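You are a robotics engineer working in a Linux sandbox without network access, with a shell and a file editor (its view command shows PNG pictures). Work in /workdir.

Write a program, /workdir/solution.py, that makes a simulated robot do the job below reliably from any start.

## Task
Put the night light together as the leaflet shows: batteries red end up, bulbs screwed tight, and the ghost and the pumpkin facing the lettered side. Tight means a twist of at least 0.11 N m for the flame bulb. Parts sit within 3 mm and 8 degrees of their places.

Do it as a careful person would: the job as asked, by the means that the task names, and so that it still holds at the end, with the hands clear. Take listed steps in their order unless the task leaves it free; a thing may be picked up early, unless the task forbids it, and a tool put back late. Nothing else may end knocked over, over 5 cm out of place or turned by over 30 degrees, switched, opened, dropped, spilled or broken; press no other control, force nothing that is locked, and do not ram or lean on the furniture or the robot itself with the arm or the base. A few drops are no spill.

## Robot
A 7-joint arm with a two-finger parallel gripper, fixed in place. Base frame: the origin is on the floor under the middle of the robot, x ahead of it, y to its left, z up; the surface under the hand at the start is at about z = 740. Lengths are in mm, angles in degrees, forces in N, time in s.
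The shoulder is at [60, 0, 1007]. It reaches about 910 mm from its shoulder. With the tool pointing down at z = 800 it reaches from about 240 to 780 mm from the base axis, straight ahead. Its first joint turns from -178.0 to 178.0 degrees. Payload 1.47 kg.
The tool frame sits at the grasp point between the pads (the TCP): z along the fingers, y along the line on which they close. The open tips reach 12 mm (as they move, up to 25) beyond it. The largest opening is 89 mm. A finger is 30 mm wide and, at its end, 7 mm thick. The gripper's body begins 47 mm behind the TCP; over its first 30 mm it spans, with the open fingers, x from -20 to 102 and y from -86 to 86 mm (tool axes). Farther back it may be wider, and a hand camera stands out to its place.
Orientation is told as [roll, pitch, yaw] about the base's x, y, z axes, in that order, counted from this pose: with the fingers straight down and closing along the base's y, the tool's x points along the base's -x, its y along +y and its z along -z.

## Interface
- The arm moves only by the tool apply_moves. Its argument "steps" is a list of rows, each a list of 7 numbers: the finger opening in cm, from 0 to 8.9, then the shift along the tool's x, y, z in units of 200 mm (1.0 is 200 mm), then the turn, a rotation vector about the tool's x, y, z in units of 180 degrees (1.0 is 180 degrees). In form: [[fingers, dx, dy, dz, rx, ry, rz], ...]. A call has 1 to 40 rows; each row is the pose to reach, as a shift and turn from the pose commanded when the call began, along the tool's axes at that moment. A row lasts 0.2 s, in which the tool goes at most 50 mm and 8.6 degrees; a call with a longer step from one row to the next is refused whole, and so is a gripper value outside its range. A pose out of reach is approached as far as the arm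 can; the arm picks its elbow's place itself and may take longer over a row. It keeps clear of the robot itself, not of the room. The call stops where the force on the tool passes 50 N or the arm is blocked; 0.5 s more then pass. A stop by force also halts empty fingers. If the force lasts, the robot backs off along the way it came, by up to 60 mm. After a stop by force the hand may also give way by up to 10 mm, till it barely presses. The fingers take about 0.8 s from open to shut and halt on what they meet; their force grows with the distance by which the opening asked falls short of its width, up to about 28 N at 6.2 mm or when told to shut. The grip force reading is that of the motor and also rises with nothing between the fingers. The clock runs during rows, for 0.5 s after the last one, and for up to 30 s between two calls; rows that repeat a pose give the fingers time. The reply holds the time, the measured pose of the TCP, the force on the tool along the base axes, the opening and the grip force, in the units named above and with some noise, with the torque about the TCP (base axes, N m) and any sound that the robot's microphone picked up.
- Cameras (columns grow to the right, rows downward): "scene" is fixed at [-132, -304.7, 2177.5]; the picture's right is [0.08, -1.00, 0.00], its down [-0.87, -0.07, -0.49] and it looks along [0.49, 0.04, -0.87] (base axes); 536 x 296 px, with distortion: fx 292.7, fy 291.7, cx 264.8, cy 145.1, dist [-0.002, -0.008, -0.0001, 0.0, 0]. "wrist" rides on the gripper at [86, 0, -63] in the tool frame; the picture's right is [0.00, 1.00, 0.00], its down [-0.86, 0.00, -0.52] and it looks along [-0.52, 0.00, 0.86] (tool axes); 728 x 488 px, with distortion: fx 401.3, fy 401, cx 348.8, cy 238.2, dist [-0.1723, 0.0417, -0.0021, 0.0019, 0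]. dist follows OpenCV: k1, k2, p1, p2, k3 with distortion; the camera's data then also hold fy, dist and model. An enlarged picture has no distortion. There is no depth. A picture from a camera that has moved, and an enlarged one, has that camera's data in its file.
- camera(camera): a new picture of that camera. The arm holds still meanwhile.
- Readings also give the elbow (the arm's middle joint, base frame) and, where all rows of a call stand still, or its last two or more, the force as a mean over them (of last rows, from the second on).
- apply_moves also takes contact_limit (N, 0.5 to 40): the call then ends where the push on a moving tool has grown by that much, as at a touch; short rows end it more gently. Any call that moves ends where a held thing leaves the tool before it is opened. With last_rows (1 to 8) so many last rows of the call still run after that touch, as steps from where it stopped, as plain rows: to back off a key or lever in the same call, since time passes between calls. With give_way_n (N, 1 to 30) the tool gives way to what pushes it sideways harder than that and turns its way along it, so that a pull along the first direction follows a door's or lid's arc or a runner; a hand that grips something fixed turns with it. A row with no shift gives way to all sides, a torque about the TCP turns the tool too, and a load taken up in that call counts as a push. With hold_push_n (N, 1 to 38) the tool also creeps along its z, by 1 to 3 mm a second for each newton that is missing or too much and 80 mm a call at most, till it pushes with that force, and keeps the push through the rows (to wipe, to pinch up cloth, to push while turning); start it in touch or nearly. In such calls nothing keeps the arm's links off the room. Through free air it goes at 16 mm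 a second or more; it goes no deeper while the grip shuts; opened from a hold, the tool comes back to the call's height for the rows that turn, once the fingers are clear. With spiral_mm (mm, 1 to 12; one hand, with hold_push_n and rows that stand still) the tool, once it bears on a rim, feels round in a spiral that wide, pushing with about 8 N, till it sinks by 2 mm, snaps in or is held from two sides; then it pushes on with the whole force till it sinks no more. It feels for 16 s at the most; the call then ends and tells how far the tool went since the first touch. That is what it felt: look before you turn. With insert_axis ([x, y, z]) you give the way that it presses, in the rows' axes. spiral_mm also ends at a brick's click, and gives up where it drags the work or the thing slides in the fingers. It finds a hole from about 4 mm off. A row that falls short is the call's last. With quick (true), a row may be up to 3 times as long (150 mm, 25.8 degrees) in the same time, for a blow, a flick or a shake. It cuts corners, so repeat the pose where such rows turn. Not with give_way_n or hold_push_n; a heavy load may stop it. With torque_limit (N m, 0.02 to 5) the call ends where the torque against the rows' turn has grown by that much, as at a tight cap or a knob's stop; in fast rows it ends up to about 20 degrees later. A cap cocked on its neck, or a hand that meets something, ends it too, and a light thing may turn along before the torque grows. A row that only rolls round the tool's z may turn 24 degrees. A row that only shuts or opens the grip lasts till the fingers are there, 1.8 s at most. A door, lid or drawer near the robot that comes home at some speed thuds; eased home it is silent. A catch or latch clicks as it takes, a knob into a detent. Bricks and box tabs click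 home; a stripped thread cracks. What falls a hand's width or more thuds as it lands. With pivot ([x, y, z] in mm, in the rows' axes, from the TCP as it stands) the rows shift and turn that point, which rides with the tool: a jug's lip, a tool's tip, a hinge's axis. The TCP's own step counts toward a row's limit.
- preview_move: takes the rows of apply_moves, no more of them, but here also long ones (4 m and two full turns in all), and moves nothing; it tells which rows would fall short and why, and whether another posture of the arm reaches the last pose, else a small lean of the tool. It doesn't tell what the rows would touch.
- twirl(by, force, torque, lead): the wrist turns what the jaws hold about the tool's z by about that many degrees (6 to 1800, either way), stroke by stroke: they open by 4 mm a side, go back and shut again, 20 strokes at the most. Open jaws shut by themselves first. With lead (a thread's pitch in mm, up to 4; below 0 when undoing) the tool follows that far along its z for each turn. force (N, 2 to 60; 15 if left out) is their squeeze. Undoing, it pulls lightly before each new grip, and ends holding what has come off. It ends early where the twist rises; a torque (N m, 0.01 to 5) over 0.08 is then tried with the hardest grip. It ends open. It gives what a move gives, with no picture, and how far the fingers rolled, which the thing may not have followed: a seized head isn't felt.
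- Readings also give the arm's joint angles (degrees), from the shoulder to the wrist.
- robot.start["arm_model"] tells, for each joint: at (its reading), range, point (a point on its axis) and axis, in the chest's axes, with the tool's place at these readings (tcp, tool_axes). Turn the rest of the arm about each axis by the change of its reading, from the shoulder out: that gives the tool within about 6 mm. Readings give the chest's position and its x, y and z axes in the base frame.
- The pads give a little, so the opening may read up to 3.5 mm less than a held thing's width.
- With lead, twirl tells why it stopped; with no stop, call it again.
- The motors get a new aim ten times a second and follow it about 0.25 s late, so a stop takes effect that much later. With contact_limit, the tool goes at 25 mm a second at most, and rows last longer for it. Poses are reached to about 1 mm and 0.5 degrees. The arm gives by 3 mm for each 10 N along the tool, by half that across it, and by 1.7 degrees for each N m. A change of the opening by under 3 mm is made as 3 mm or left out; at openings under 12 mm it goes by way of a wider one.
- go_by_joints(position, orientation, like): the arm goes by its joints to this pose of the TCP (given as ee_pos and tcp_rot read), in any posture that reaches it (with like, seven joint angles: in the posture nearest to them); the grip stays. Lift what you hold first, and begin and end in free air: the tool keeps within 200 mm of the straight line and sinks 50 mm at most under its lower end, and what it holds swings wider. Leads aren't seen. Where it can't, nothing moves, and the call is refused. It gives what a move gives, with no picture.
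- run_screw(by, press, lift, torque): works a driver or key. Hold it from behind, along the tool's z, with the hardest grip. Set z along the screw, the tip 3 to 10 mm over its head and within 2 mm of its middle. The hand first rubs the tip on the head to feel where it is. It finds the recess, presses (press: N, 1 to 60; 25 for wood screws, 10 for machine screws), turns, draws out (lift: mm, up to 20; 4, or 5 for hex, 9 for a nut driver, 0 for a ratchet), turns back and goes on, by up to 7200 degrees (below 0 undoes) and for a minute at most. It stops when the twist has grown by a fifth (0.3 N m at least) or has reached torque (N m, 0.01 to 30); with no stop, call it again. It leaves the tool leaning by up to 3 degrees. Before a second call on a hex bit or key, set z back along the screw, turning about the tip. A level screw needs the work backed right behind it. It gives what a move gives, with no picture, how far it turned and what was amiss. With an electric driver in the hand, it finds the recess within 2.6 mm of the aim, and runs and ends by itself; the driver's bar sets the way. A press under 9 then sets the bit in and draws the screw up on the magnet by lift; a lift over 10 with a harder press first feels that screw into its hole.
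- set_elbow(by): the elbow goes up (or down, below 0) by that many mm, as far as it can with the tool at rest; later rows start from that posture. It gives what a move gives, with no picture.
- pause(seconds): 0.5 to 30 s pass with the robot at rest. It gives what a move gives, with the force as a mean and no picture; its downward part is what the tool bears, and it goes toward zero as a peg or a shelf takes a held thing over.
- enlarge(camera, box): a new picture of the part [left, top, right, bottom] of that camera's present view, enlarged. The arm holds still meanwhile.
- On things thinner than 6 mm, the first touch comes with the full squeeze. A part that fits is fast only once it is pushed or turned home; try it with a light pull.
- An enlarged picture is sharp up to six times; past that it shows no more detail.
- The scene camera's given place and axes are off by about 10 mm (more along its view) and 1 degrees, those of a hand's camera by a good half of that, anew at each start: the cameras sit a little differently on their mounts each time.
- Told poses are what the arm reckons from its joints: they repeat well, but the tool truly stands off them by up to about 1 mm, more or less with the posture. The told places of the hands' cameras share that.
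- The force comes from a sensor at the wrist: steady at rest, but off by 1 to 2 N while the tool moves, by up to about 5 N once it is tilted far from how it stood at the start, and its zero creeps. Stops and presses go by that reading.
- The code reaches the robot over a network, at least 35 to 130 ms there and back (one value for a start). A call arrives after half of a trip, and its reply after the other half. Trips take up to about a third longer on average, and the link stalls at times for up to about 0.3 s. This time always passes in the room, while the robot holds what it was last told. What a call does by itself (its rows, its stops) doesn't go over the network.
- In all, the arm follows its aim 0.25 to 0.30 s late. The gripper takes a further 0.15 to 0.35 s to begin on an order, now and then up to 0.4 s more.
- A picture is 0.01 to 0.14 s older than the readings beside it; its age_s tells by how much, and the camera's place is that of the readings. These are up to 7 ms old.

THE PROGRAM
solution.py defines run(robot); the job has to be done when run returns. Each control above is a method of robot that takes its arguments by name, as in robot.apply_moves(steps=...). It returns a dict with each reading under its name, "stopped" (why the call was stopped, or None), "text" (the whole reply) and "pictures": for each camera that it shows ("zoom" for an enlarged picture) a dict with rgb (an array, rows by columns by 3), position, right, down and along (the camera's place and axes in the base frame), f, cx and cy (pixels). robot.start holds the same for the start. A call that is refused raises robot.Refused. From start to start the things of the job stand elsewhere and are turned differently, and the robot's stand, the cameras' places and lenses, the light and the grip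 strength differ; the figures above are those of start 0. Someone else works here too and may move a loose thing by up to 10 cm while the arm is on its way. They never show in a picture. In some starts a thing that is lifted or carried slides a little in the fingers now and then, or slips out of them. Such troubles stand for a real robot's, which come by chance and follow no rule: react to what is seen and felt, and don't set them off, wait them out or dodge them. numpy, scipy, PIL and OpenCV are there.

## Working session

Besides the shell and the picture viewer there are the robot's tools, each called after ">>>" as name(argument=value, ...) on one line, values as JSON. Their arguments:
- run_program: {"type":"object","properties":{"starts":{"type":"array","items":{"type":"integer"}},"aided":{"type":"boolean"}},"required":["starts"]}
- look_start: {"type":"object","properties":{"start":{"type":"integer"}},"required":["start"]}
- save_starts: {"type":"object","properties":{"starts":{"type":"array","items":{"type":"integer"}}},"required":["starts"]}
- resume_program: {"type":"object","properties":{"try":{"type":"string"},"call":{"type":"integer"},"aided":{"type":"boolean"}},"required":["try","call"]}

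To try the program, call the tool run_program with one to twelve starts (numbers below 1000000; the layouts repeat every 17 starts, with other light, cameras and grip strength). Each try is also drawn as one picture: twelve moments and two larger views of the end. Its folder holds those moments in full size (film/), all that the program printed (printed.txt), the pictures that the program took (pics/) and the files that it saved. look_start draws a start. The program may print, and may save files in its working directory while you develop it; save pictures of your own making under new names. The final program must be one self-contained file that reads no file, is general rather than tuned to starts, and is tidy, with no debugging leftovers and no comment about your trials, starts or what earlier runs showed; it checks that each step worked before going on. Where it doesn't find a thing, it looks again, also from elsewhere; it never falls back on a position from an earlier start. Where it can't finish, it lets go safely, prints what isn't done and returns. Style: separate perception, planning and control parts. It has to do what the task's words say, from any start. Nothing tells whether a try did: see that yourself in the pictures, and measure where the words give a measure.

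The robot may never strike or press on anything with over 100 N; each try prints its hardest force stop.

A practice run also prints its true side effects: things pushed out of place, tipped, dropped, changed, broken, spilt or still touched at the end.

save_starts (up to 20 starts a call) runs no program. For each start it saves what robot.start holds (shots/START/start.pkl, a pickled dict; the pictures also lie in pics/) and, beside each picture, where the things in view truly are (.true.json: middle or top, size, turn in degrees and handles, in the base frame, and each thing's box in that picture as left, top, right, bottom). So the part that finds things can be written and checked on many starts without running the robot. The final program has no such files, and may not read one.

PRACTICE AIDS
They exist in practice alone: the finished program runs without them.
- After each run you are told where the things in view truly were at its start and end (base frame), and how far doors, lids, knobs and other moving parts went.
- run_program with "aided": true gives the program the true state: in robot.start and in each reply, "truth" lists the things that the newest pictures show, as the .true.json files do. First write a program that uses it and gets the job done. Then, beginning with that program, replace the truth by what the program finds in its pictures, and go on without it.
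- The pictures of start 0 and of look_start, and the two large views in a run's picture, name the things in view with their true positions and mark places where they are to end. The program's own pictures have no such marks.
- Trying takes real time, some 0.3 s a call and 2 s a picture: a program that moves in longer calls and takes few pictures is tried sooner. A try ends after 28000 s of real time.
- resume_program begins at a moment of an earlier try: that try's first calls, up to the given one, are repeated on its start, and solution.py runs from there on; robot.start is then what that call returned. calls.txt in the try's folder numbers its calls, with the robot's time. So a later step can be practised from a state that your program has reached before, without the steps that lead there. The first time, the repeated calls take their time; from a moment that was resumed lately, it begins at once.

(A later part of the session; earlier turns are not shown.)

View /tmp/scenes.png

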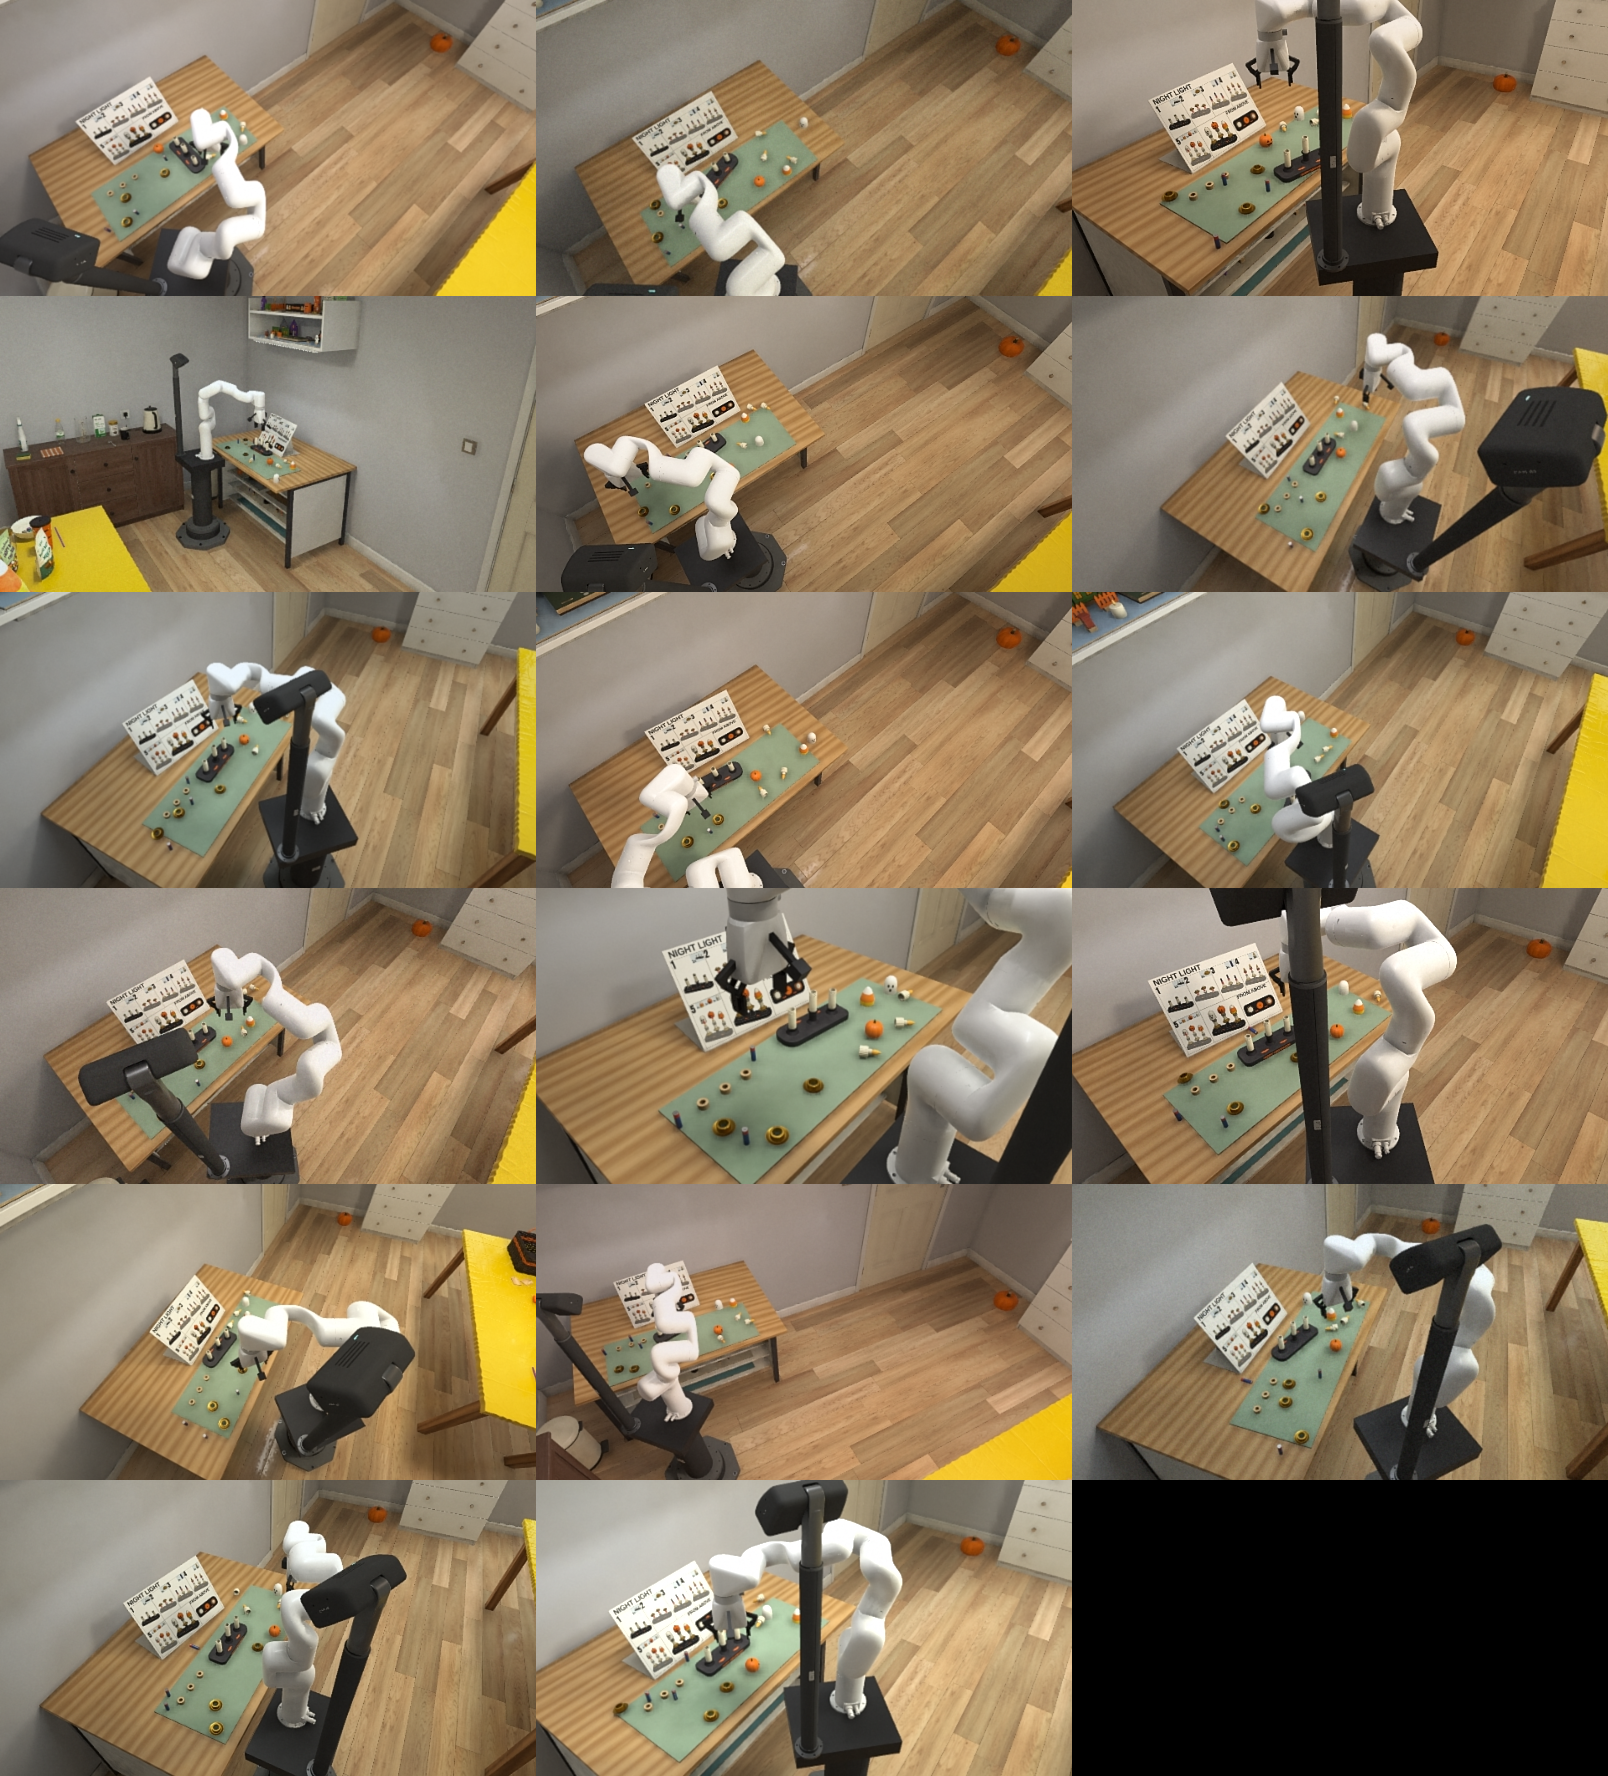

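```bash
mkdir -p /workdir/dev && cd /workdir && cat > dev/base.py <<'EOF'
import numpy as np, cv2, pickle
from scipy.spatial.transform import Rotation as Rot
R0=np.diag([-1.,1.,-1.])
def rpy2R(rpy): return Rot.from_euler('xyz',rpy,degrees=True).as_matrix()@R0
def R2rpy(R): return Rot.from_matrix(R@R0.T).as_euler('xyz',degrees=True)
def Rz(a): return Rot.from_euler('z',a,degrees=True).as_matrix()
def Ry(a): return Rot.from_euler('y',a,degrees=True).as_matrix()
def Rx(a): return Rot.from_euler('x',a,degrees=True).as_matrix()
def down(yaw,pitch=0): return Rz(yaw)@Ry(-pitch)@R0
class Arm:
    def __init__(s,robot):
        s.r=robot; s.last=robot.start; s.p=np.array(s.last['ee_pos'],float); s.R=rpy2R(s.last['tcp_rot']); s.g=8.9
    def sync(s):
        s.p=np.array(s.last['ee_pos'],float); s.R=rpy2R(s.last['tcp_rot'])
    def move(s,p=None,R=None,g=None,step=40,rstep=8,hold=0,**kw):
        p=s.p if p is None else np.array(p,float); R=s.R if R is None else R
        if g is not None: s.g=g
        while True:
            d=s.R.T@(p-s.p); rv=Rot.from_matrix(s.R.T@R).as_rotvec(degrees=True)
            n=max(1,int(np.ceil(max(np.linalg.norm(d)/step,np.linalg.norm(rv)/rstep))))
            m=min(n,40-hold)
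            rows=[[s.g,*(d*k/n/200),*(rv*k/n/180)] for k in range(1,m+1)]
            if m==n: rows+=[rows[-1]]*hold
            s.last=s.r.apply_moves(steps=[[float(x) for x in r] for r in rows],**kw)
            s.p=s.p+s.R@d*m/n; s.R=s.R@Rot.from_rotvec(rv*m/n,degrees=True).as_matrix()
            if s.last['stopped']:
                print('STOP',s.last['stopped']); s.sync(); break
            if m==n: break
        return s.last
    def show(s,t=''):
        l=s.last
        print(t,'t',l['clock'],l['ee_pos'],l['tcp_rot'],'err',np.round(np.array(l['ee_pos'])-s.p,1),'F',l['ft_force'],'T',l['ft_torque'],'op',l['opening'],l['grasp_force'],'q',l['joint angles'])
def look_pose(cam,target,):
    a=np.array(target,float)-cam; a/=np.linalg.norm(a)
    r=np.cross([0,0,1.],a); r/=np.linalg.norm(r)
    d=np.cross(a,r)
    C=np.array([[0,1,0],[-0.856,0,-0.517],[-0.517,0,0.856]]).T
    R=np.array([r,d,a]).T@C.T
    R=Rot.from_matrix(R).as_matrix()
    return np.array(cam)-R@np.array([86,0,-63.]),R
EOF
cat > dev/e1.py <<'EOF'
def run(robot):
    A=Arm(robot)
    T=robot.start['truth']
    print(T)
    L=np.array([614,536,873.]); n=Rz(-41)@np.array([0,-1,0.])
    cam=L+n*330+np.array([0,0,250.])
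    p,R=look_pose(cam,L+[0,0,40])
    print(p,R2rpy(R))
    r=A.move(p,R); A.show()
    print(r['text']); print(r.keys(), r['pictures'].keys())
    r=robot.camera(camera='wrist'); print(r['text'])
    for box in ([100,40,364,240],[340,40,620,240],[100,200,364,400],[340,200,620,400]):
        r=robot.enlarge(camera='wrist',box=box); print(r['text'], {k:(v if k!='rgb' else v.shape) for k,v in r['pictures']['zoom'].items()})
EOF
cat dev/base.py dev/e1.py > solution.py
```

```text
(no output)
```

>>> run_program(starts=[2], aided=true)

```text
start 2: the program ran to its end; ended at 3 s after 6 calls; force stops 0; side effects: none; picture: runs/003_start2/film.png
truly, at the start (base frame, mm): candle stand middle [359.0, 189.0, 809.0], turned -60.0 degrees; drip collar middle [361.0, 368.0, 755.0], turned 55.0 degrees; battery middle [235.0, 335.0, 771.0], turned 48.0 degrees; drip collar middle [149.0, 407.0, 755.0], turned 28.0 degrees; battery middle [5.0, 489.0, 765.0], turned 134.0 degrees; drip collar middle [262.0, 662.0, 755.0], turned 127.0 degrees; battery middle [300.0, 482.0, 771.0], turned 88.0 degrees; ghost shade middle [740.0, 175.0, 776.0], turned -133.0 degrees; pumpkin shade middle [535.0, 331.0, 774.0], turned -50.0 degrees; candy corn shade middle [714.0, -37.0, 777.0], turned 151.0 degrees; flame bulb middle [640.0, 252.0, 761.0], turned -173.0 degrees; flame bulb middle [740.0, 62.0, 761.0], turned -117.0 degrees; flame bulb middle [672.0, 103.0, 761.0], turned -63.0 degrees; lamp board middle [431.0, 275.0, 751.0], turned -45.0 degrees; night light leaflet middle [614.0, 536.0, 873.0], turned -41.0 degrees
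truly, at the end (base frame, mm): candle stand middle [359.0, 189.0, 809.0], turned -60.0 degrees; drip collar middle [361.0, 368.0, 755.0], turned 55.0 degrees; battery middle [235.0, 335.0, 771.0], turned 48.0 degrees; drip collar middle [149.0, 407.0, 755.0], turned 28.0 degrees; battery middle [5.0, 489.0, 765.0], turned 134.0 degrees; drip collar middle [262.0, 662.0, 755.0], turned 127.0 degrees; battery middle [300.0, 482.0, 771.0], turned 88.0 degrees; ghost shade middle [740.0, 175.0, 776.0], turned -133.0 degrees; pumpkin shade middle [535.0, 331.0, 774.0], turned -50.0 degrees; candy corn shade middle [714.0, -37.0, 777.0], turned 151.0 degrees; flame bulb middle [640.0, 252.0, 761.0], turned -173.0 degrees; flame bulb middle [672.0, 103.0, 761.0], turned -63.0 degrees; night light leaflet middle [614.0, 536.0, 873.0], turned -41.0 degrees; lamp board middle [431.0, 275.0, 751.0], turned -45.0 degrees
': [31.0, 31.0, 60.0], 'yaw': -63.0, 'tilt': 90, 'foot_top_z': [746.0, 777.0]}, {'name': 'lamp board', 'centre': [431.0, 275.0, 751.0], 'size': [860.0, 320.0, 22.0], 'yaw': -45.0, 'tilt': 0, 'foot_top_z': [740.0, 762.0]}, {'name': 'night light leaflet', 'centre': [614.0, 536.0, 873.0], 'size': [420.0, 193.0, 265.0], 'yaw': -41.0, 'tilt': 0, 'foot_top_z': [740.0, 1005.0]}]
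[ 466.41466353  366.22249155 1104.80513352] [ 9.54166404e-15 -2.63980086e+01  4.90000000e+01]
 t 2.3 [466.8, 366.0, 1104.7] [-0.2, -26.4, 49.0] err [ 0.4 -0.2 -0.1] F [0.1, 0.1, -0.1] T [0.0, -0.01, 0.0] op 88.8 0.0 q [112.7, -16.8, -64.1, 110.6, -18.0, 51.1, -174.8]
clock: 2.3
ee_pos: [466.8, 366.0, 1104.7]
tcp_rot: [-0.2, -26.4, 49.0]
ft_force: [0.1, 0.1, -0.1]
ft_torque: [0.0, -0.01, 0.0]
opening: 88.8
grasp_force: 0.0
joint angles: [112.7, -16.8, -64.1, 110.6, -18.0, 51.1, -174.8]
elbow: [128.0, -40.1, 1294.0]
joints allow a turn about the tool's z of: [360.0, -20.0]
chest position: [-0.0, 0.0, 1007.1]
chest axes: [[1.0, 0.0, 0.0], [0.0, 1.0, 0.0], [0.0, 0.0, 1.0]]
dict_keys(['stopped', 'text', 'clock', 'ee_pos', 'tcp_rot', 'ft_force', 'ft_torque', 'opening', 'grasp_force', 'joint angles', 'elbow', "joints allow a turn about the tool's z of", 'chest position', 'chest axes', 'truth', 'pictures']) dict_keys([])
taken
2.16 times; it has an f, cx and cy of its own {'position': array([ 397.3,  287.5, 1123.2]), 'right': array([-0.754 ,  0.6568, -0.0026]), 'down': array([0.3514, 0.4069, 0.8432]), 'along': array([ 0.5549,  0.635 , -0.5375]), 'f': 866.9, 'cx': 650.1, 'cy': 480.2, 'age_s': 0.042, 'rgb': (485, 728, 3)}
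2.15 times; it has an f, cx and cy of its own {'position': array([ 397.1,  287.7, 1123.3]), 'right': array([-0.754 ,  0.6569, -0.0025]), 'down': array([0.3512, 0.4064, 0.8435]), 'along': array([ 0.5551,  0.6351, -0.5371]), 'f': 862.6, 'cx': 45.4, 'cy': 480.0, 'age_s': 0.052, 'rgb': (485, 728, 3)}
2.19 times; it has an f, cx and cy of its own {'position': array([ 397.2,  287.5, 1123.3]), 'right': array([-0.7536,  0.6573, -0.0025]), 'down': array([0.3514, 0.4061, 0.8436]), 'along': array([ 0.5555,  0.6349, -0.537 ]), 'f': 877.6, 'cx': 650.7, 'cy': 89.1, 'age_s': 0.052, 'rgb': (485, 728, 3)}
2.17 times; it has an f, cx and cy of its own {'position': array([ 397.2,  287.5, 1123.3]), 'right': array([-0.7535,  0.6574, -0.0024]), 'down': array([0.3514, 0.4059, 0.8436]), 'along': array([ 0.5555,  0.6349, -0.5369]), 'f': 872.4, 'cx': 44.2, 'cy': 89.1, 'age_s': 0.042, 'rgb': (485, 728, 3)}
```

```bash
cd /workdir; ls -R runs/003_start2; cat runs/003_start2/calls.txt; python3 -c "
from PIL import Image
import glob
fs=sorted(glob.glob('runs/003_start2/pics/*zoom*.png'))
W=Image.new('RGB',(728*2,488*2))
for i,f in enumerate(fs): W.paste(Image.open(f),((i%2)*728,(i//2)*488))
W.save('/tmp/a.png')
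"
```

```text
runs/003_start2:
calls.txt
film
film.png
pics
printed.txt
solution.py

runs/003_start2/film:
00_0s.png
01_0s.png
02_0s.png
03_0s.png
04_0s.png
05_0s.png
06_3s.png
07_3s.png
08_3s.png
09_3s.png
10_3s.png
11_3s.png

runs/003_start2/pics:
000_scene.json
000_scene.png
000_wrist.json
000_wrist.png
002_wrist.json
002_wrist.png
003_zoom.json
003_zoom.png
004_zoom.json
004_zoom.png
005_zoom.json
005_zoom.png
006_zoom.json
006_zoom.png
1 2.3 s apply_moves
2 2.4 s camera
3 2.5 s enlarge
4 2.6 s enlarge
5 2.7 s enlarge
6 2.8 s enlarge
```

View /tmp/a.png

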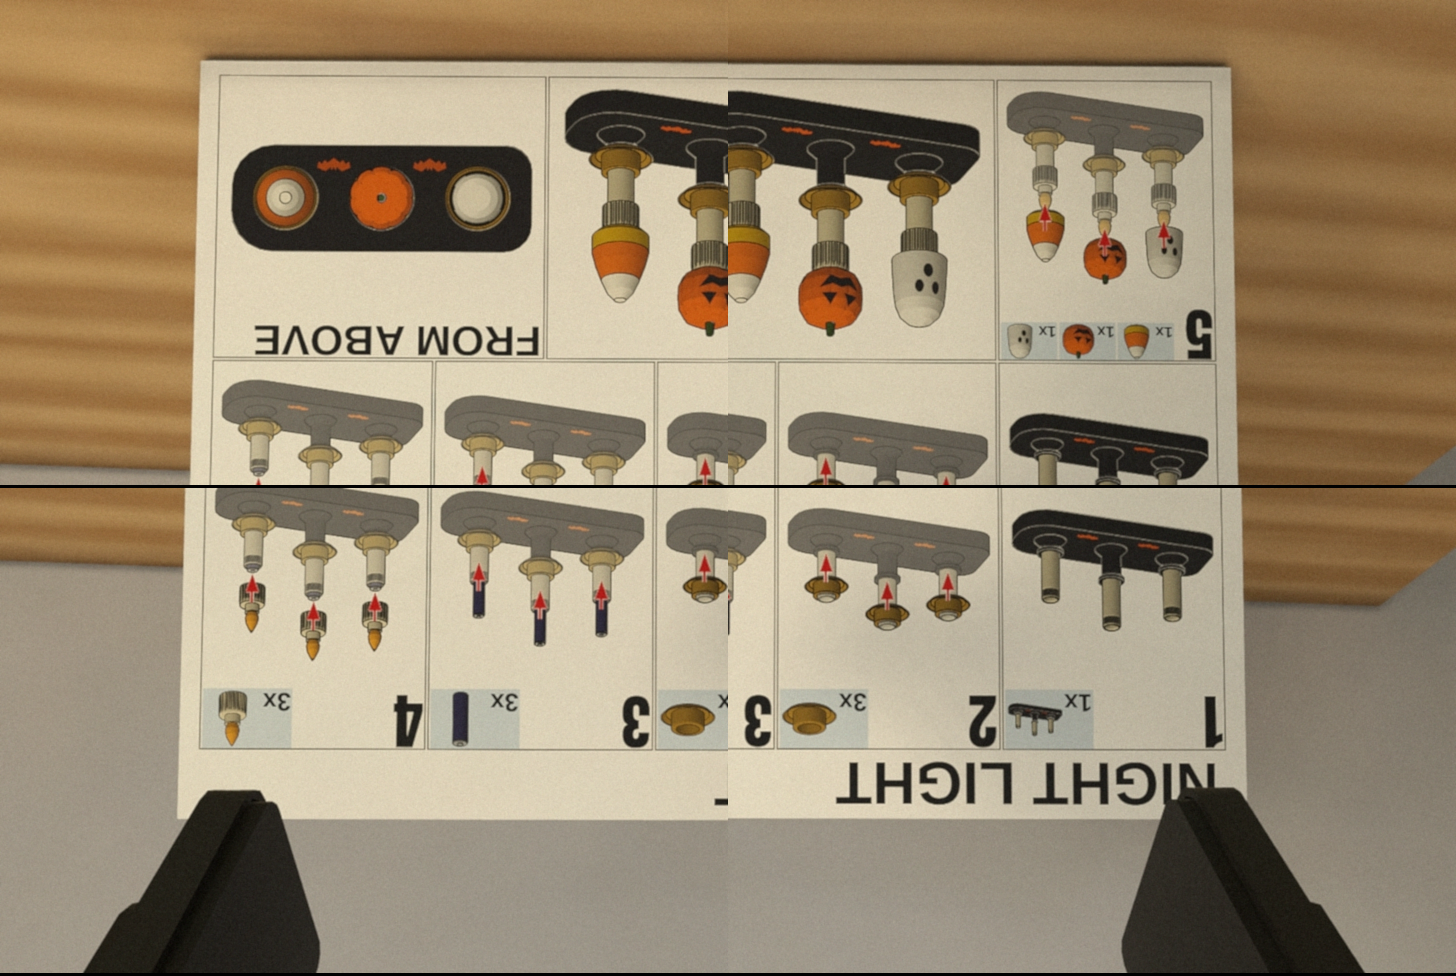

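```bash
cd /workdir && cat >> dev/base.py <<'EOF'
class Kin:
    def __init__(s,start):
        m=start['arm_model']; c=np.array(start['chest position'])
        s.q0=np.array(m['at']); s.lim=np.array(m['range']); s.pt=np.array(m['point'])+c
        s.ax=np.array(m['axis']); s.ax/=np.linalg.norm(s.ax,axis=1)[:,None]
        s.p0=np.array(m['tcp'])+c; s.Rt=Rot.from_matrix(np.array(m['tool_axes']).T).as_matrix()
    def fk(s,q):
        R=np.eye(3); t=np.zeros(3); P=[];Ax=[]
        Rs=Rot.from_rotvec(s.ax*np.radians(q-s.q0)[:,None]).as_matrix()
        for i in range(7):
            P.append(R@s.pt[i]+t); Ax.append(R@s.ax[i])
            t=t+R@(s.pt[i]-Rs[i]@s.pt[i]); R=R@Rs[i]
        return R@s.p0+t,R@s.Rt,np.array(P),np.array(Ax)
    def ik(s,p,R,q=None):
        if q is None:
            az=np.degrees(np.arctan2(p[1],p[0]-60))
            best=None
            for q7 in (-120,0,120):
                qq,e=s.ik(p,R,np.array([az,10,0,100,0,70,q7]))
                if best is None or e<best[1]-0.1: best=(qq,e)
            return best
        q=np.array(q,float)
        for it in range(80):
            pp,RR,P,Ax=s.fk(q)
            e=np.r_[p-pp,200*Rot.from_matrix(R@RR.T).as_rotvec()]
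            J=np.vstack([np.cross(Ax,pp-P).T,200*Ax.T])
            Ji=J.T@np.linalg.inv(J@J.T+100*np.eye(6))
            z=np.zeros(7); z[2]=-np.radians(q[2])*0.3*(it<60)
            dq=np.degrees(Ji@e+z-Ji@(J@z)); dq*=min(1,15/max(np.abs(dq).max(),1e-9))
            q=np.clip(q+dq,s.lim[:,0]+3,s.lim[:,1]-3)
        return q,np.linalg.norm(e)
def goj(A,K,p,R):
    q,e=K.ik(np.array(p,float),R)
    if e>2: print('ik fail',p,e); return False
    try:
        A.last=A.r.go_by_joints(position=[float(x) for x in p],orientation=[float(x) for x in R2rpy(R)],like=[float(x) for x in q])
    except A.r.Refused as ex:
        print('refused',ex); return False
    A.p=np.array(p,float);A.R=R
    print('  want q',np.round(q,1))
    return True
def project(pic,X):
    d=np.array(X,float)-pic['position']
    x=d@pic['right']/(d@pic['along']); y=d@pic['down']/(d@pic['along'])
    k=pic.get('dist',np.zeros(5)); r2=x*x+y*y; m=1+k[0]*r2+k[1]*r2*r2
    return np.stack([pic['f']*(x*m+2*k[2]*x*y+k[3]*(r2+2*x*x))+pic['cx'],pic.get('fy',pic['f'])*(y*m+k[2]*(r2+2*y*y)+2*k[3]*x*y)+pic['cy']],-1)
LOG=[]
def snap(robot,tag,X=None,size=None):
    r=robot.camera(camera='wrist'); LOG.append((tag,r))
    if X is not None:
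        pic=r['pictures']['wrist']; u=project(pic,X); h=size/2/np.linalg.norm(X-pic['position'])*401
        box=[max(0,u[0]-h*1.49),max(0,u[1]-h),min(728,u[0]+h*1.49),min(488,u[1]+h)]
        z=robot.enlarge(camera='wrist',box=[int(b) for b in box]); LOG.append((tag+'_z',z))
def dump(): pickle.dump(LOG,open('log.pkl','wb'))
EOF
cat > dev/e2.py <<'EOF'
def run(robot):
    A=Arm(robot); K=Kin(robot.start); LOG.append(('start',robot.start))
    T=robot.start['truth']
    def view(tag,X,az,el,dist,size):
        X=np.array(X,float)
        cam=X+dist*(Rz(az)@np.array([-np.cos(np.radians(el)),0,np.sin(np.radians(el))]))
        p,R=look_pose(cam,X)
        hi=p.copy(); hi[2]=max(hi[2],1000)
        if A.p[2]<1000: A.move([A.p[0],A.p[1],1000])
        if not goj(A,K,hi,R): return
        A.show(tag); A.move(p,R); A.show(tag)
        snap(robot,tag,X,size)
    view('stand',[478,312,815],45,35,260,200)
    view('stand2',[478,312,830],45,70,240,200)
    view('stand3',[478,312,860],45,35,200,70)
    view('stand4',[478,312,860],45,89,200,70)
    view('collar',[361,280,755],45,45,240,80)
    view('collar',[361,280,755],45,89,200,80)
    view('pump',[477,148,775],-10,40,240,90)
    view('pump',[477,148,775],60,60,240,90)
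    view('bulb',[548,66,761],15,89,200,80)
    view('bulb',[548,66,761],-30,45,200,80)
    view('bulb',[548,66,761],100,45,200,80)
    view('corn',[598,28,777],0,35,240,90)
    view('ghost',[731,-64,774],-10,35,240,90)
    view('batt',[206,568,771],70,40,200,70)
    dump()
EOF
cat dev/base.py dev/e2.py > solution.py
cat > dev/mont.py <<'EOF'
import sys,glob
from PIL import Image
out=sys.argv[1]; cols=int(sys.argv[2]); sc=float(sys.argv[3]); fs=sys.argv[4:]
w,h=int(728*sc),int(488*sc)
W=Image.new('RGB',(w*cols,h*((len(fs)+cols-1)//cols)))
for i,f in enumerate(fs):
    im=Image.open(f).convert('RGB'); k=min(w/im.width,h/im.height); im=im.resize((int(im.width*k),int(im.height*k)),Image.LANCZOS)
    W.paste(im,((i%cols)*w,(i//cols)*h))
W.save(out)
EOF
```

```text
(no output)
```

>>> run_program(starts=[9], aided=true)

```text
start 9: the program ran to its end; ended at 78 s after 59 calls; force stops 0; side effects: none; picture: runs/004_start9/film.png
truly, at the start (base frame, mm): candle stand middle [478.0, 312.0, 809.0], turned -45.0 degrees; drip collar middle [361.0, 280.0, 755.0], turned 171.0 degrees; battery middle [206.0, 568.0, 771.0], turned 141.0 degrees; ghost shade middle [731.0, -64.0, 774.0], turned -52.0 degrees; pumpkin shade middle [477.0, 148.0, 774.0], turned 152.0 degrees; candy corn shade middle [598.0, 28.0, 777.0], turned 114.0 degrees; flame bulb middle [548.0, 66.0, 761.0], turned 15.0 degrees; flame bulb middle [821.0, 72.0, 761.0], turned 111.0 degrees; flame bulb middle [856.0, -7.0, 755.0], turned -119.0 degrees; lamp board middle [436.0, 270.0, 751.0], turned -45.0 degrees
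truly, at the end (base frame, mm): candle stand middle [478.0, 312.0, 809.0], turned -45.0 degrees; drip collar middle [361.0, 280.0, 755.0], turned 171.0 degrees; battery middle [338.0, 549.0, 771.0], turned -136.0 degrees; drip collar middle [229.0, 494.0, 755.0], turned 118.0 degrees; battery middle [206.0, 568.0, 771.0], turned 141.0 degrees; ghost shade middle [731.0, -64.0, 774.0], turned -52.0 degrees; candy corn shade middle [598.0, 28.0, 777.0], turned 114.0 degrees; flame bulb middle [548.0, 66.0, 761.0], turned 15.0 degrees; flame bulb middle [821.0, 72.0, 761.0], turned 111.0 degrees; flame bulb middle [856.0, -7.0, 755.0], turned -119.0 degrees; lamp board middle [436.0, 270.0, 751.0], turned -45.0 degrees
 -0.05, 0.0] op 88.9 0.1 q [15.2, -6.1, 1.4, 132.0, -0.7, 55.0, 136.9]
  want q [ 11.8  45.7  -4.7  44.5  -0.4 119.9 172. ]
bulb t 40.4 [585.9, 76.0, 1000.0] [-0.2, 30.1, 15.1] err [-0.  -0.2  0. ] F [0.0, -1.1, 0.8] T [0.17, -0.06, -0.09] op 88.9 0.1 q [12.0, 45.6, -5.0, 44.7, -0.5, 119.7, 172.3]
bulb t 41.8 [586.3, 76.2, 864.0] [-0.2, 30.0, 15.1] err [0.4 0.  0.7] F [-0.2, -0.6, 1.9] T [0.13, -0.16, -0.04] op 88.9 0.0 q [13.3, 44.8, -5.8, 68.4, 0.3, 96.8, 172.9]
  want q [  15.1  -10.4    0.   125.7  -11.9   55.4 -128.9]
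bulb t 50.1 [510.9, 87.2, 1000.4] [-0.1, -13.7, -29.8] err [-0.  -0.2  0.4] F [0.1, 0.2, -0.1] T [-0.02, 0.01, -0.01] op 88.9 0.0 q [14.4, -10.3, 0.6, 125.5, -11.7, 55.6, -129.4]
bulb t 51.5 [511.1, 87.1, 862.1] [-0.2, -13.7, -29.9] err [ 0.2 -0.3  0.2] F [-0.1, 0.2, 0.1] T [-0.04, 0.0, -0.01] op 88.9 0.0 q [13.3, 1.5, 0.3, 137.3, -17.8, 32.6, -122.2]
  want q [ -3.3   6.1  -0.  104.5  14.1  73.2  72.2]
bulb t 57.8 [555.6, 23.2, 1000.6] [0.1, -13.9, 99.8] err [ 0.2 -0.6  0.6] F [-0.3, -0.4, 0.4] T [0.04, -0.06, 0.0] op 88.9 0.0 q [1.1, 6.2, -4.7, 104.3, 14.6, 73.5, 71.9]
bulb t 59.1 [554.9, 24.2, 861.7] [0.2, -13.9, 99.9] err [-0.5  0.4 -0.2] F [-0.4, 0.2, 0.6] T [-0.06, -0.07, 0.0] op 88.9 0.1 q [-3.2, 14.6, 0.9, 116.9, 16.8, 52.9, 67.1]
  want q [   7.9  -21.5   -3.6  141.4   -5.2   36.4 -172. ]
corn t 66.3 [505.4, 27.9, 1000.5] [-0.2, -23.7, 0.1] err [-0.1 -0.1  0.5] F [0.1, 0.0, -0.3] T [0.01, 0.0, 0.0] op 88.9 0.1 q [9.0, -21.4, -4.6, 141.1, -6.0, 36.8, -171.6]
corn t 67.5 [505.9, 28.0, 891.7] [-0.2, -23.7, 0.0] err [ 0.4  0.  -0.1] F [0.1, 0.0, -0.2] T [0.0, -0.01, 0.0] op 88.9 0.1 q [8.5, -9.7, -5.3, 150.5, -8.7, 15.6, -169.0]
  want q [  -4.1    4.7    0.   114.5   -3.9   37.1 -171.5]
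ghost t 70.3 [640.0, -48.1, 999.7] [-0.2, -23.9, -10.0] err [ 0.1 -0.2 -0.3] F [0.1, 0.0, -0.5] T [-0.01, -0.01, 0.0] op 88.9 0.0 q [-0.4, 4.7, -3.8, 114.6, -3.8, 37.0, -171.4]
ghost t 71.5 [640.3, -47.6, 889.0] [-0.2, -23.9, -10.0] err [0.4 0.3 0.2] F [0.4, -0.2, -0.1] T [0.03, 0.04, 0.01] op 88.9 0.0 q [-0.9, 13.9, -3.6, 122.6, -5.0, 19.8, -169.8]
  want q [  76.8   -1.5    0.   119.4   -3.2   43.4 -171.2]
batt t 76.0 [188.9, 519.7, 1000.0] [0.3, -18.9, 69.8] err [0.5 0.1 0. ] F [-0.4, 0.3, 0.4] T [-0.06, -0.06, -0.01] op 88.9 0.0 q [71.9, -1.4, 4.7, 119.3, -2.7, 43.3, -171.6]
batt t 78.2 [188.4, 519.4, 867.8] [0.2, -18.9, 69.8] err [-0.  -0.2  0. ] F [-0.3, 0.2, 0.2] T [-0.03, -0.05, 0.0] op 88.9 0.1 q [76.2, 9.9, 0.1, 129.5, -5.1, 21.9, -169.1]
```

```bash
cd /workdir; ls runs/004_start9/ runs/004_start9/pics | grep -v json | tr '\n' ' '; F=(runs/004_start9/pics/*zoom.png); python3 dev/mont.py /tmp/a.png 2 1 ${F[@]:0:6};  python3 dev/mont.py /tmp/b.png 3 0.75 ${F[@]:6:9}
```

```text
runs/004_start9/: calls.txt film film.png log.pkl pics printed.txt solution.py  runs/004_start9/pics: 000_scene.png 000_wrist.png 004_wrist.png 005_zoom.png 009_wrist.png 010_zoom.png 015_wrist.png 016_zoom.png 021_wrist.png 022_zoom.png 027_wrist.png 028_zoom.png 033_wrist.png 034_zoom.png 039_wrist.png 040_zoom.png 045_wrist.png 046_zoom.png 051_wrist.png 052_zoom.png 057_wrist.png 058_zoom.png 063_wrist.png 064_zoom.png 069_wrist.png 070_zoom.png 
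```

View /tmp/a.png

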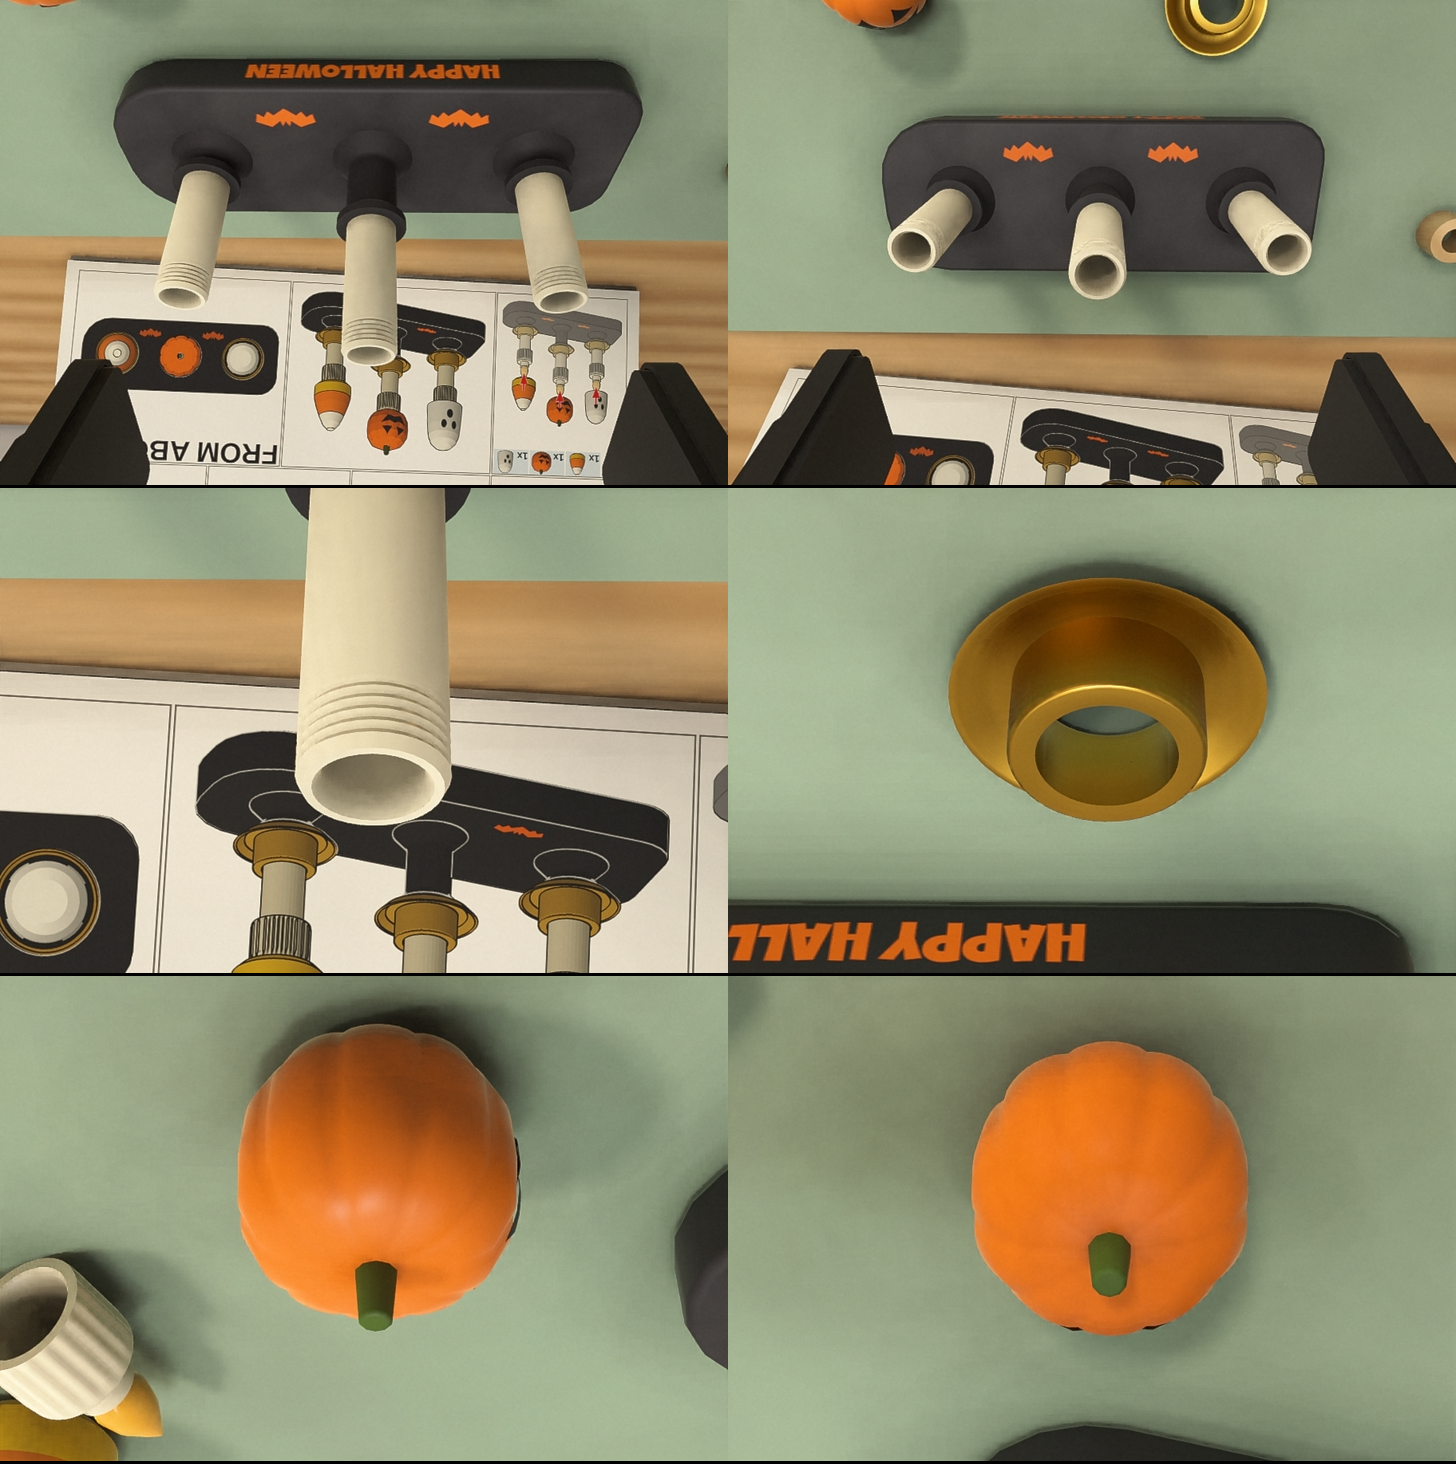

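View /tmp/b.png

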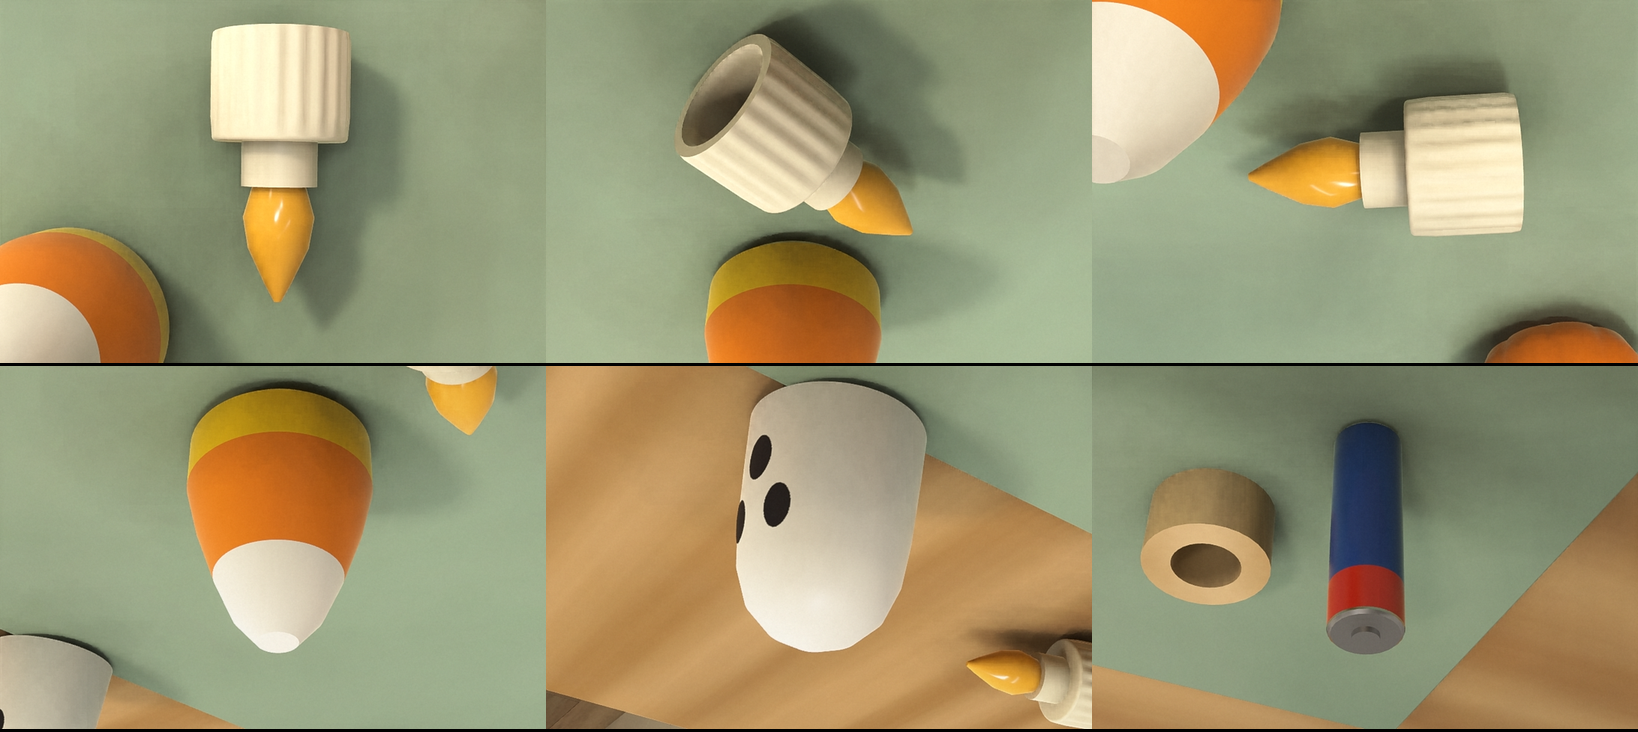

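```bash
cd /workdir && cat > dev/e3.py <<'EOF'
def run(robot):
    A=Arm(robot); K=Kin(robot.start); LOG.append(('start',robot.start))
    S=np.array([478,312,850.])
    def at(tag,p,R,X=S,size=130):
        r=A.move(p,R,hold=2); A.show(tag); snap(robot,tag,X,size)
    goj(A,K,S+[-60,-60,150],down(135))
    for y in (135,100,60,170,210):
        at('roll',S+[0,0,90],down(y))
    at('t',S+[0,0,150],down(135))
    at('t',S+[40,-40,110],down(135))
    at('t',S+[-40,-40,110],down(135))
    at('p',S+[-30,-30,70],down(70,20))
    at('p',S+[0,0,120],down(70,-20))
    at('p',S+[0,0,100],Rz(135)@Rx(25)@R0)
    at('p',S+[0,0,100],Rz(135)@Rx(-25)@R0)
    A.move(S+[-100,-50,60],down(135))
    for g in (8.9,7,5,3.1,1.4,0):
        A.move(g=g,hold=6); A.show('g'); snap(robot,'g%g'%g)
    z=robot.enlarge(camera='wrist',box=[250,280,450,414]); LOG.append(('gz',z))
    A.move(g=8.9,hold=5)
    r=robot.enlarge(camera='scene',box=[90,60,290,170])
    dump()
EOF
cat dev/base.py dev/e3.py > solution.py; python3 dev/mont.py /tmp/a.png 4 0.55 shots/{0..15}/pics/000_wrist.png
```

```text
(no output)
```

>>> run_program(starts=[9], aided=true)

```text
start 9: the program ran to its end; ended at 54 s after 53 calls; force stops 0; side effects: none; picture: runs/005_start9/film.png
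truly, at the start (base frame, mm): candle stand middle [478.0, 312.0, 809.0], turned -45.0 degrees; drip collar middle [361.0, 280.0, 755.0], turned 171.0 degrees; battery middle [206.0, 568.0, 771.0], turned 141.0 degrees; ghost shade middle [731.0, -64.0, 774.0], turned -52.0 degrees; pumpkin shade middle [477.0, 148.0, 774.0], turned 152.0 degrees; candy corn shade middle [598.0, 28.0, 777.0], turned 114.0 degrees; flame bulb middle [548.0, 66.0, 761.0], turned 15.0 degrees; flame bulb middle [821.0, 72.0, 761.0], turned 111.0 degrees; flame bulb middle [856.0, -7.0, 755.0], turned -119.0 degrees; lamp board middle [436.0, 270.0, 751.0], turned -45.0 degrees
truly, at the end (base frame, mm): candle stand middle [478.0, 312.0, 809.0], turned -45.0 degrees; drip collar middle [361.0, 280.0, 755.0], turned 171.0 degrees; battery middle [254.0, 277.0, 771.0], turned -119.0 degrees; drip collar middle [117.0, 418.0, 755.0], turned 44.0 degrees; drip collar middle [229.0, 494.0, 755.0], turned 118.0 degrees; battery middle [206.0, 568.0, 771.0], turned 141.0 degrees; ghost shade middle [731.0, -64.0, 774.0], turned -52.0 degrees; pumpkin shade middle [477.0, 148.0, 774.0], turned 152.0 degrees; flame bulb middle [548.0, 66.0, 761.0], turned 15.0 degrees; flame bulb middle [821.0, 72.0, 761.0], turned 111.0 degrees; flame bulb middle [856.0, -7.0, 755.0], turned -119.0 degrees; lamp board middle [436.0, 270.0, 751.0], turned -45.0 degrees; night light leaflet middle [662.0, 474.0, 873.0], turned -50.0 degrees
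1, 170.0] err [-0.1  0.   0.2] F [0.0, 0.1, 0.1] T [0.0, 0.0, 0.0] op 88.9 0.0 q [34.4, 11.2, 2.5, 107.7, -0.4, 61.2, 47.0]
roll t 17.4 [477.7, 312.0, 940.3] [-0.1, -0.1, -150.1] err [-0.3  0.   0.3] F [0.1, -0.1, 0.1] T [0.01, 0.01, 0.0] op 88.9 0.1 q [31.0, 11.3, 6.1, 107.6, -1.2, 61.3, 7.7]
t t 20.5 [478.2, 311.8, 999.9] [-0.2, 0.1, 135.0] err [ 0.2 -0.2 -0.1] F [0.0, 0.0, 0.3] T [0.01, -0.01, -0.01] op 88.9 0.0 q [35.3, 8.7, 1.6, 101.0, -0.4, 70.1, 82.0]
t t 22.0 [518.5, 272.2, 960.1] [0.1, 0.0, 134.9] err [0.5 0.2 0.1] F [-0.1, 0.1, 0.5] T [-0.01, -0.01, 0.01] op 88.9 0.0 q [31.5, 12.4, -0.8, 102.6, 0.2, 65.0, 75.7]
t t 23.6 [437.7, 271.6, 959.9] [0.0, 0.0, 134.9] err [-0.3 -0.4 -0.1] F [0.1, -0.1, 0.5] T [0.02, 0.03, 0.0] op 88.9 0.0 q [34.1, -0.3, 1.7, 118.5, 0.0, 61.9, 80.8]
p t 26.5 [448.4, 281.9, 920.5] [0.0, -19.8, 70.0] err [ 0.4 -0.1  0.5] F [-0.4, 0.2, 0.1] T [-0.03, -0.06, -0.01] op 88.9 0.2 q [31.1, -4.0, 1.5, 134.9, 21.2, 35.0, 126.6]
p t 28.6 [478.0, 311.6, 970.3] [-0.1, 20.1, 69.8] err [ 0.  -0.4  0.3] F [-0.1, -0.5, 0.5] T [0.1, -0.02, -0.01] op 88.9 0.0 q [37.8, 25.1, 4.4, 81.7, -11.1, 91.2, 153.9]
p t 31.5 [477.9, 311.6, 950.4] [24.8, 0.0, 135.0] err [-0.1 -0.4  0.4] F [-0.1, -1.0, 1.0] T [0.18, -0.05, -0.04] op 88.9 0.0 q [28.5, 33.8, 14.1, 72.3, -9.1, 99.6, 87.6]
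p t 34.0 [477.8, 311.6, 949.7] [-25.0, 0.0, 135.0] err [-0.2 -0.4 -0.3] F [-0.2, 0.4, -0.1] T [-0.05, -0.04, -0.02] op 88.9 0.1 q [20.7, -3.1, 15.3, 132.8, 10.5, 25.8, 72.7]
g t 37.6 [378.0, 261.8, 910.1] [-0.1, 0.2, 134.9] err [ 0.  -0.2  0.1] F [-0.1, -0.2, 0.0] T [0.02, -0.02, 0.0] op 88.9 0.0 q [21.0, -7.3, 18.2, 134.5, 2.6, 52.4, 82.5]
g t 40.5 [378.0, 261.8, 910.0] [-0.1, 0.2, 134.9] err [ 0.  -0.2  0. ] F [-0.1, -0.3, 0.0] T [0.05, -0.01, -0.01] op 70.0 0.1 q [21.0, -7.3, 18.2, 134.5, 2.6, 52.4, 82.5]
g t 42.9 [378.0, 261.8, 910.1] [-0.1, 0.2, 134.9] err [ 0.  -0.2  0.1] F [-0.2, -0.2, 0.0] T [0.03, -0.01, 0.0] op 49.9 0.0 q [21.0, -7.3, 18.2, 134.5, 2.6, 52.4, 82.5]
g t 45.6 [378.0, 261.8, 910.0] [-0.1, 0.2, 134.9] err [ 0.  -0.2  0. ] F [-0.2, -0.2, 0.1] T [0.03, -0.02, 0.0] op 30.8 0.1 q [21.0, -7.3, 18.2, 134.5, 2.6, 52.4, 82.5]
g t 48.0 [378.0, 261.8, 910.0] [-0.1, 0.2, 134.9] err [ 0.  -0.2  0. ] F [-0.2, -0.2, 0.0] T [0.03, -0.03, -0.01] op 14.1 0.0 q [21.0, -7.3, 18.2, 134.5, 2.6, 52.4, 82.5]
g t 50.7 [378.0, 261.8, 910.1] [-0.1, 0.2, 134.9] err [ 0.  -0.2  0.1] F [-0.1, -0.2, 0.0] T [0.02, -0.02, 0.0] op 0.0 22.3 q [21.0, -7.3, 18.2, 134.5, 2.6, 52.4, 82.5]
```

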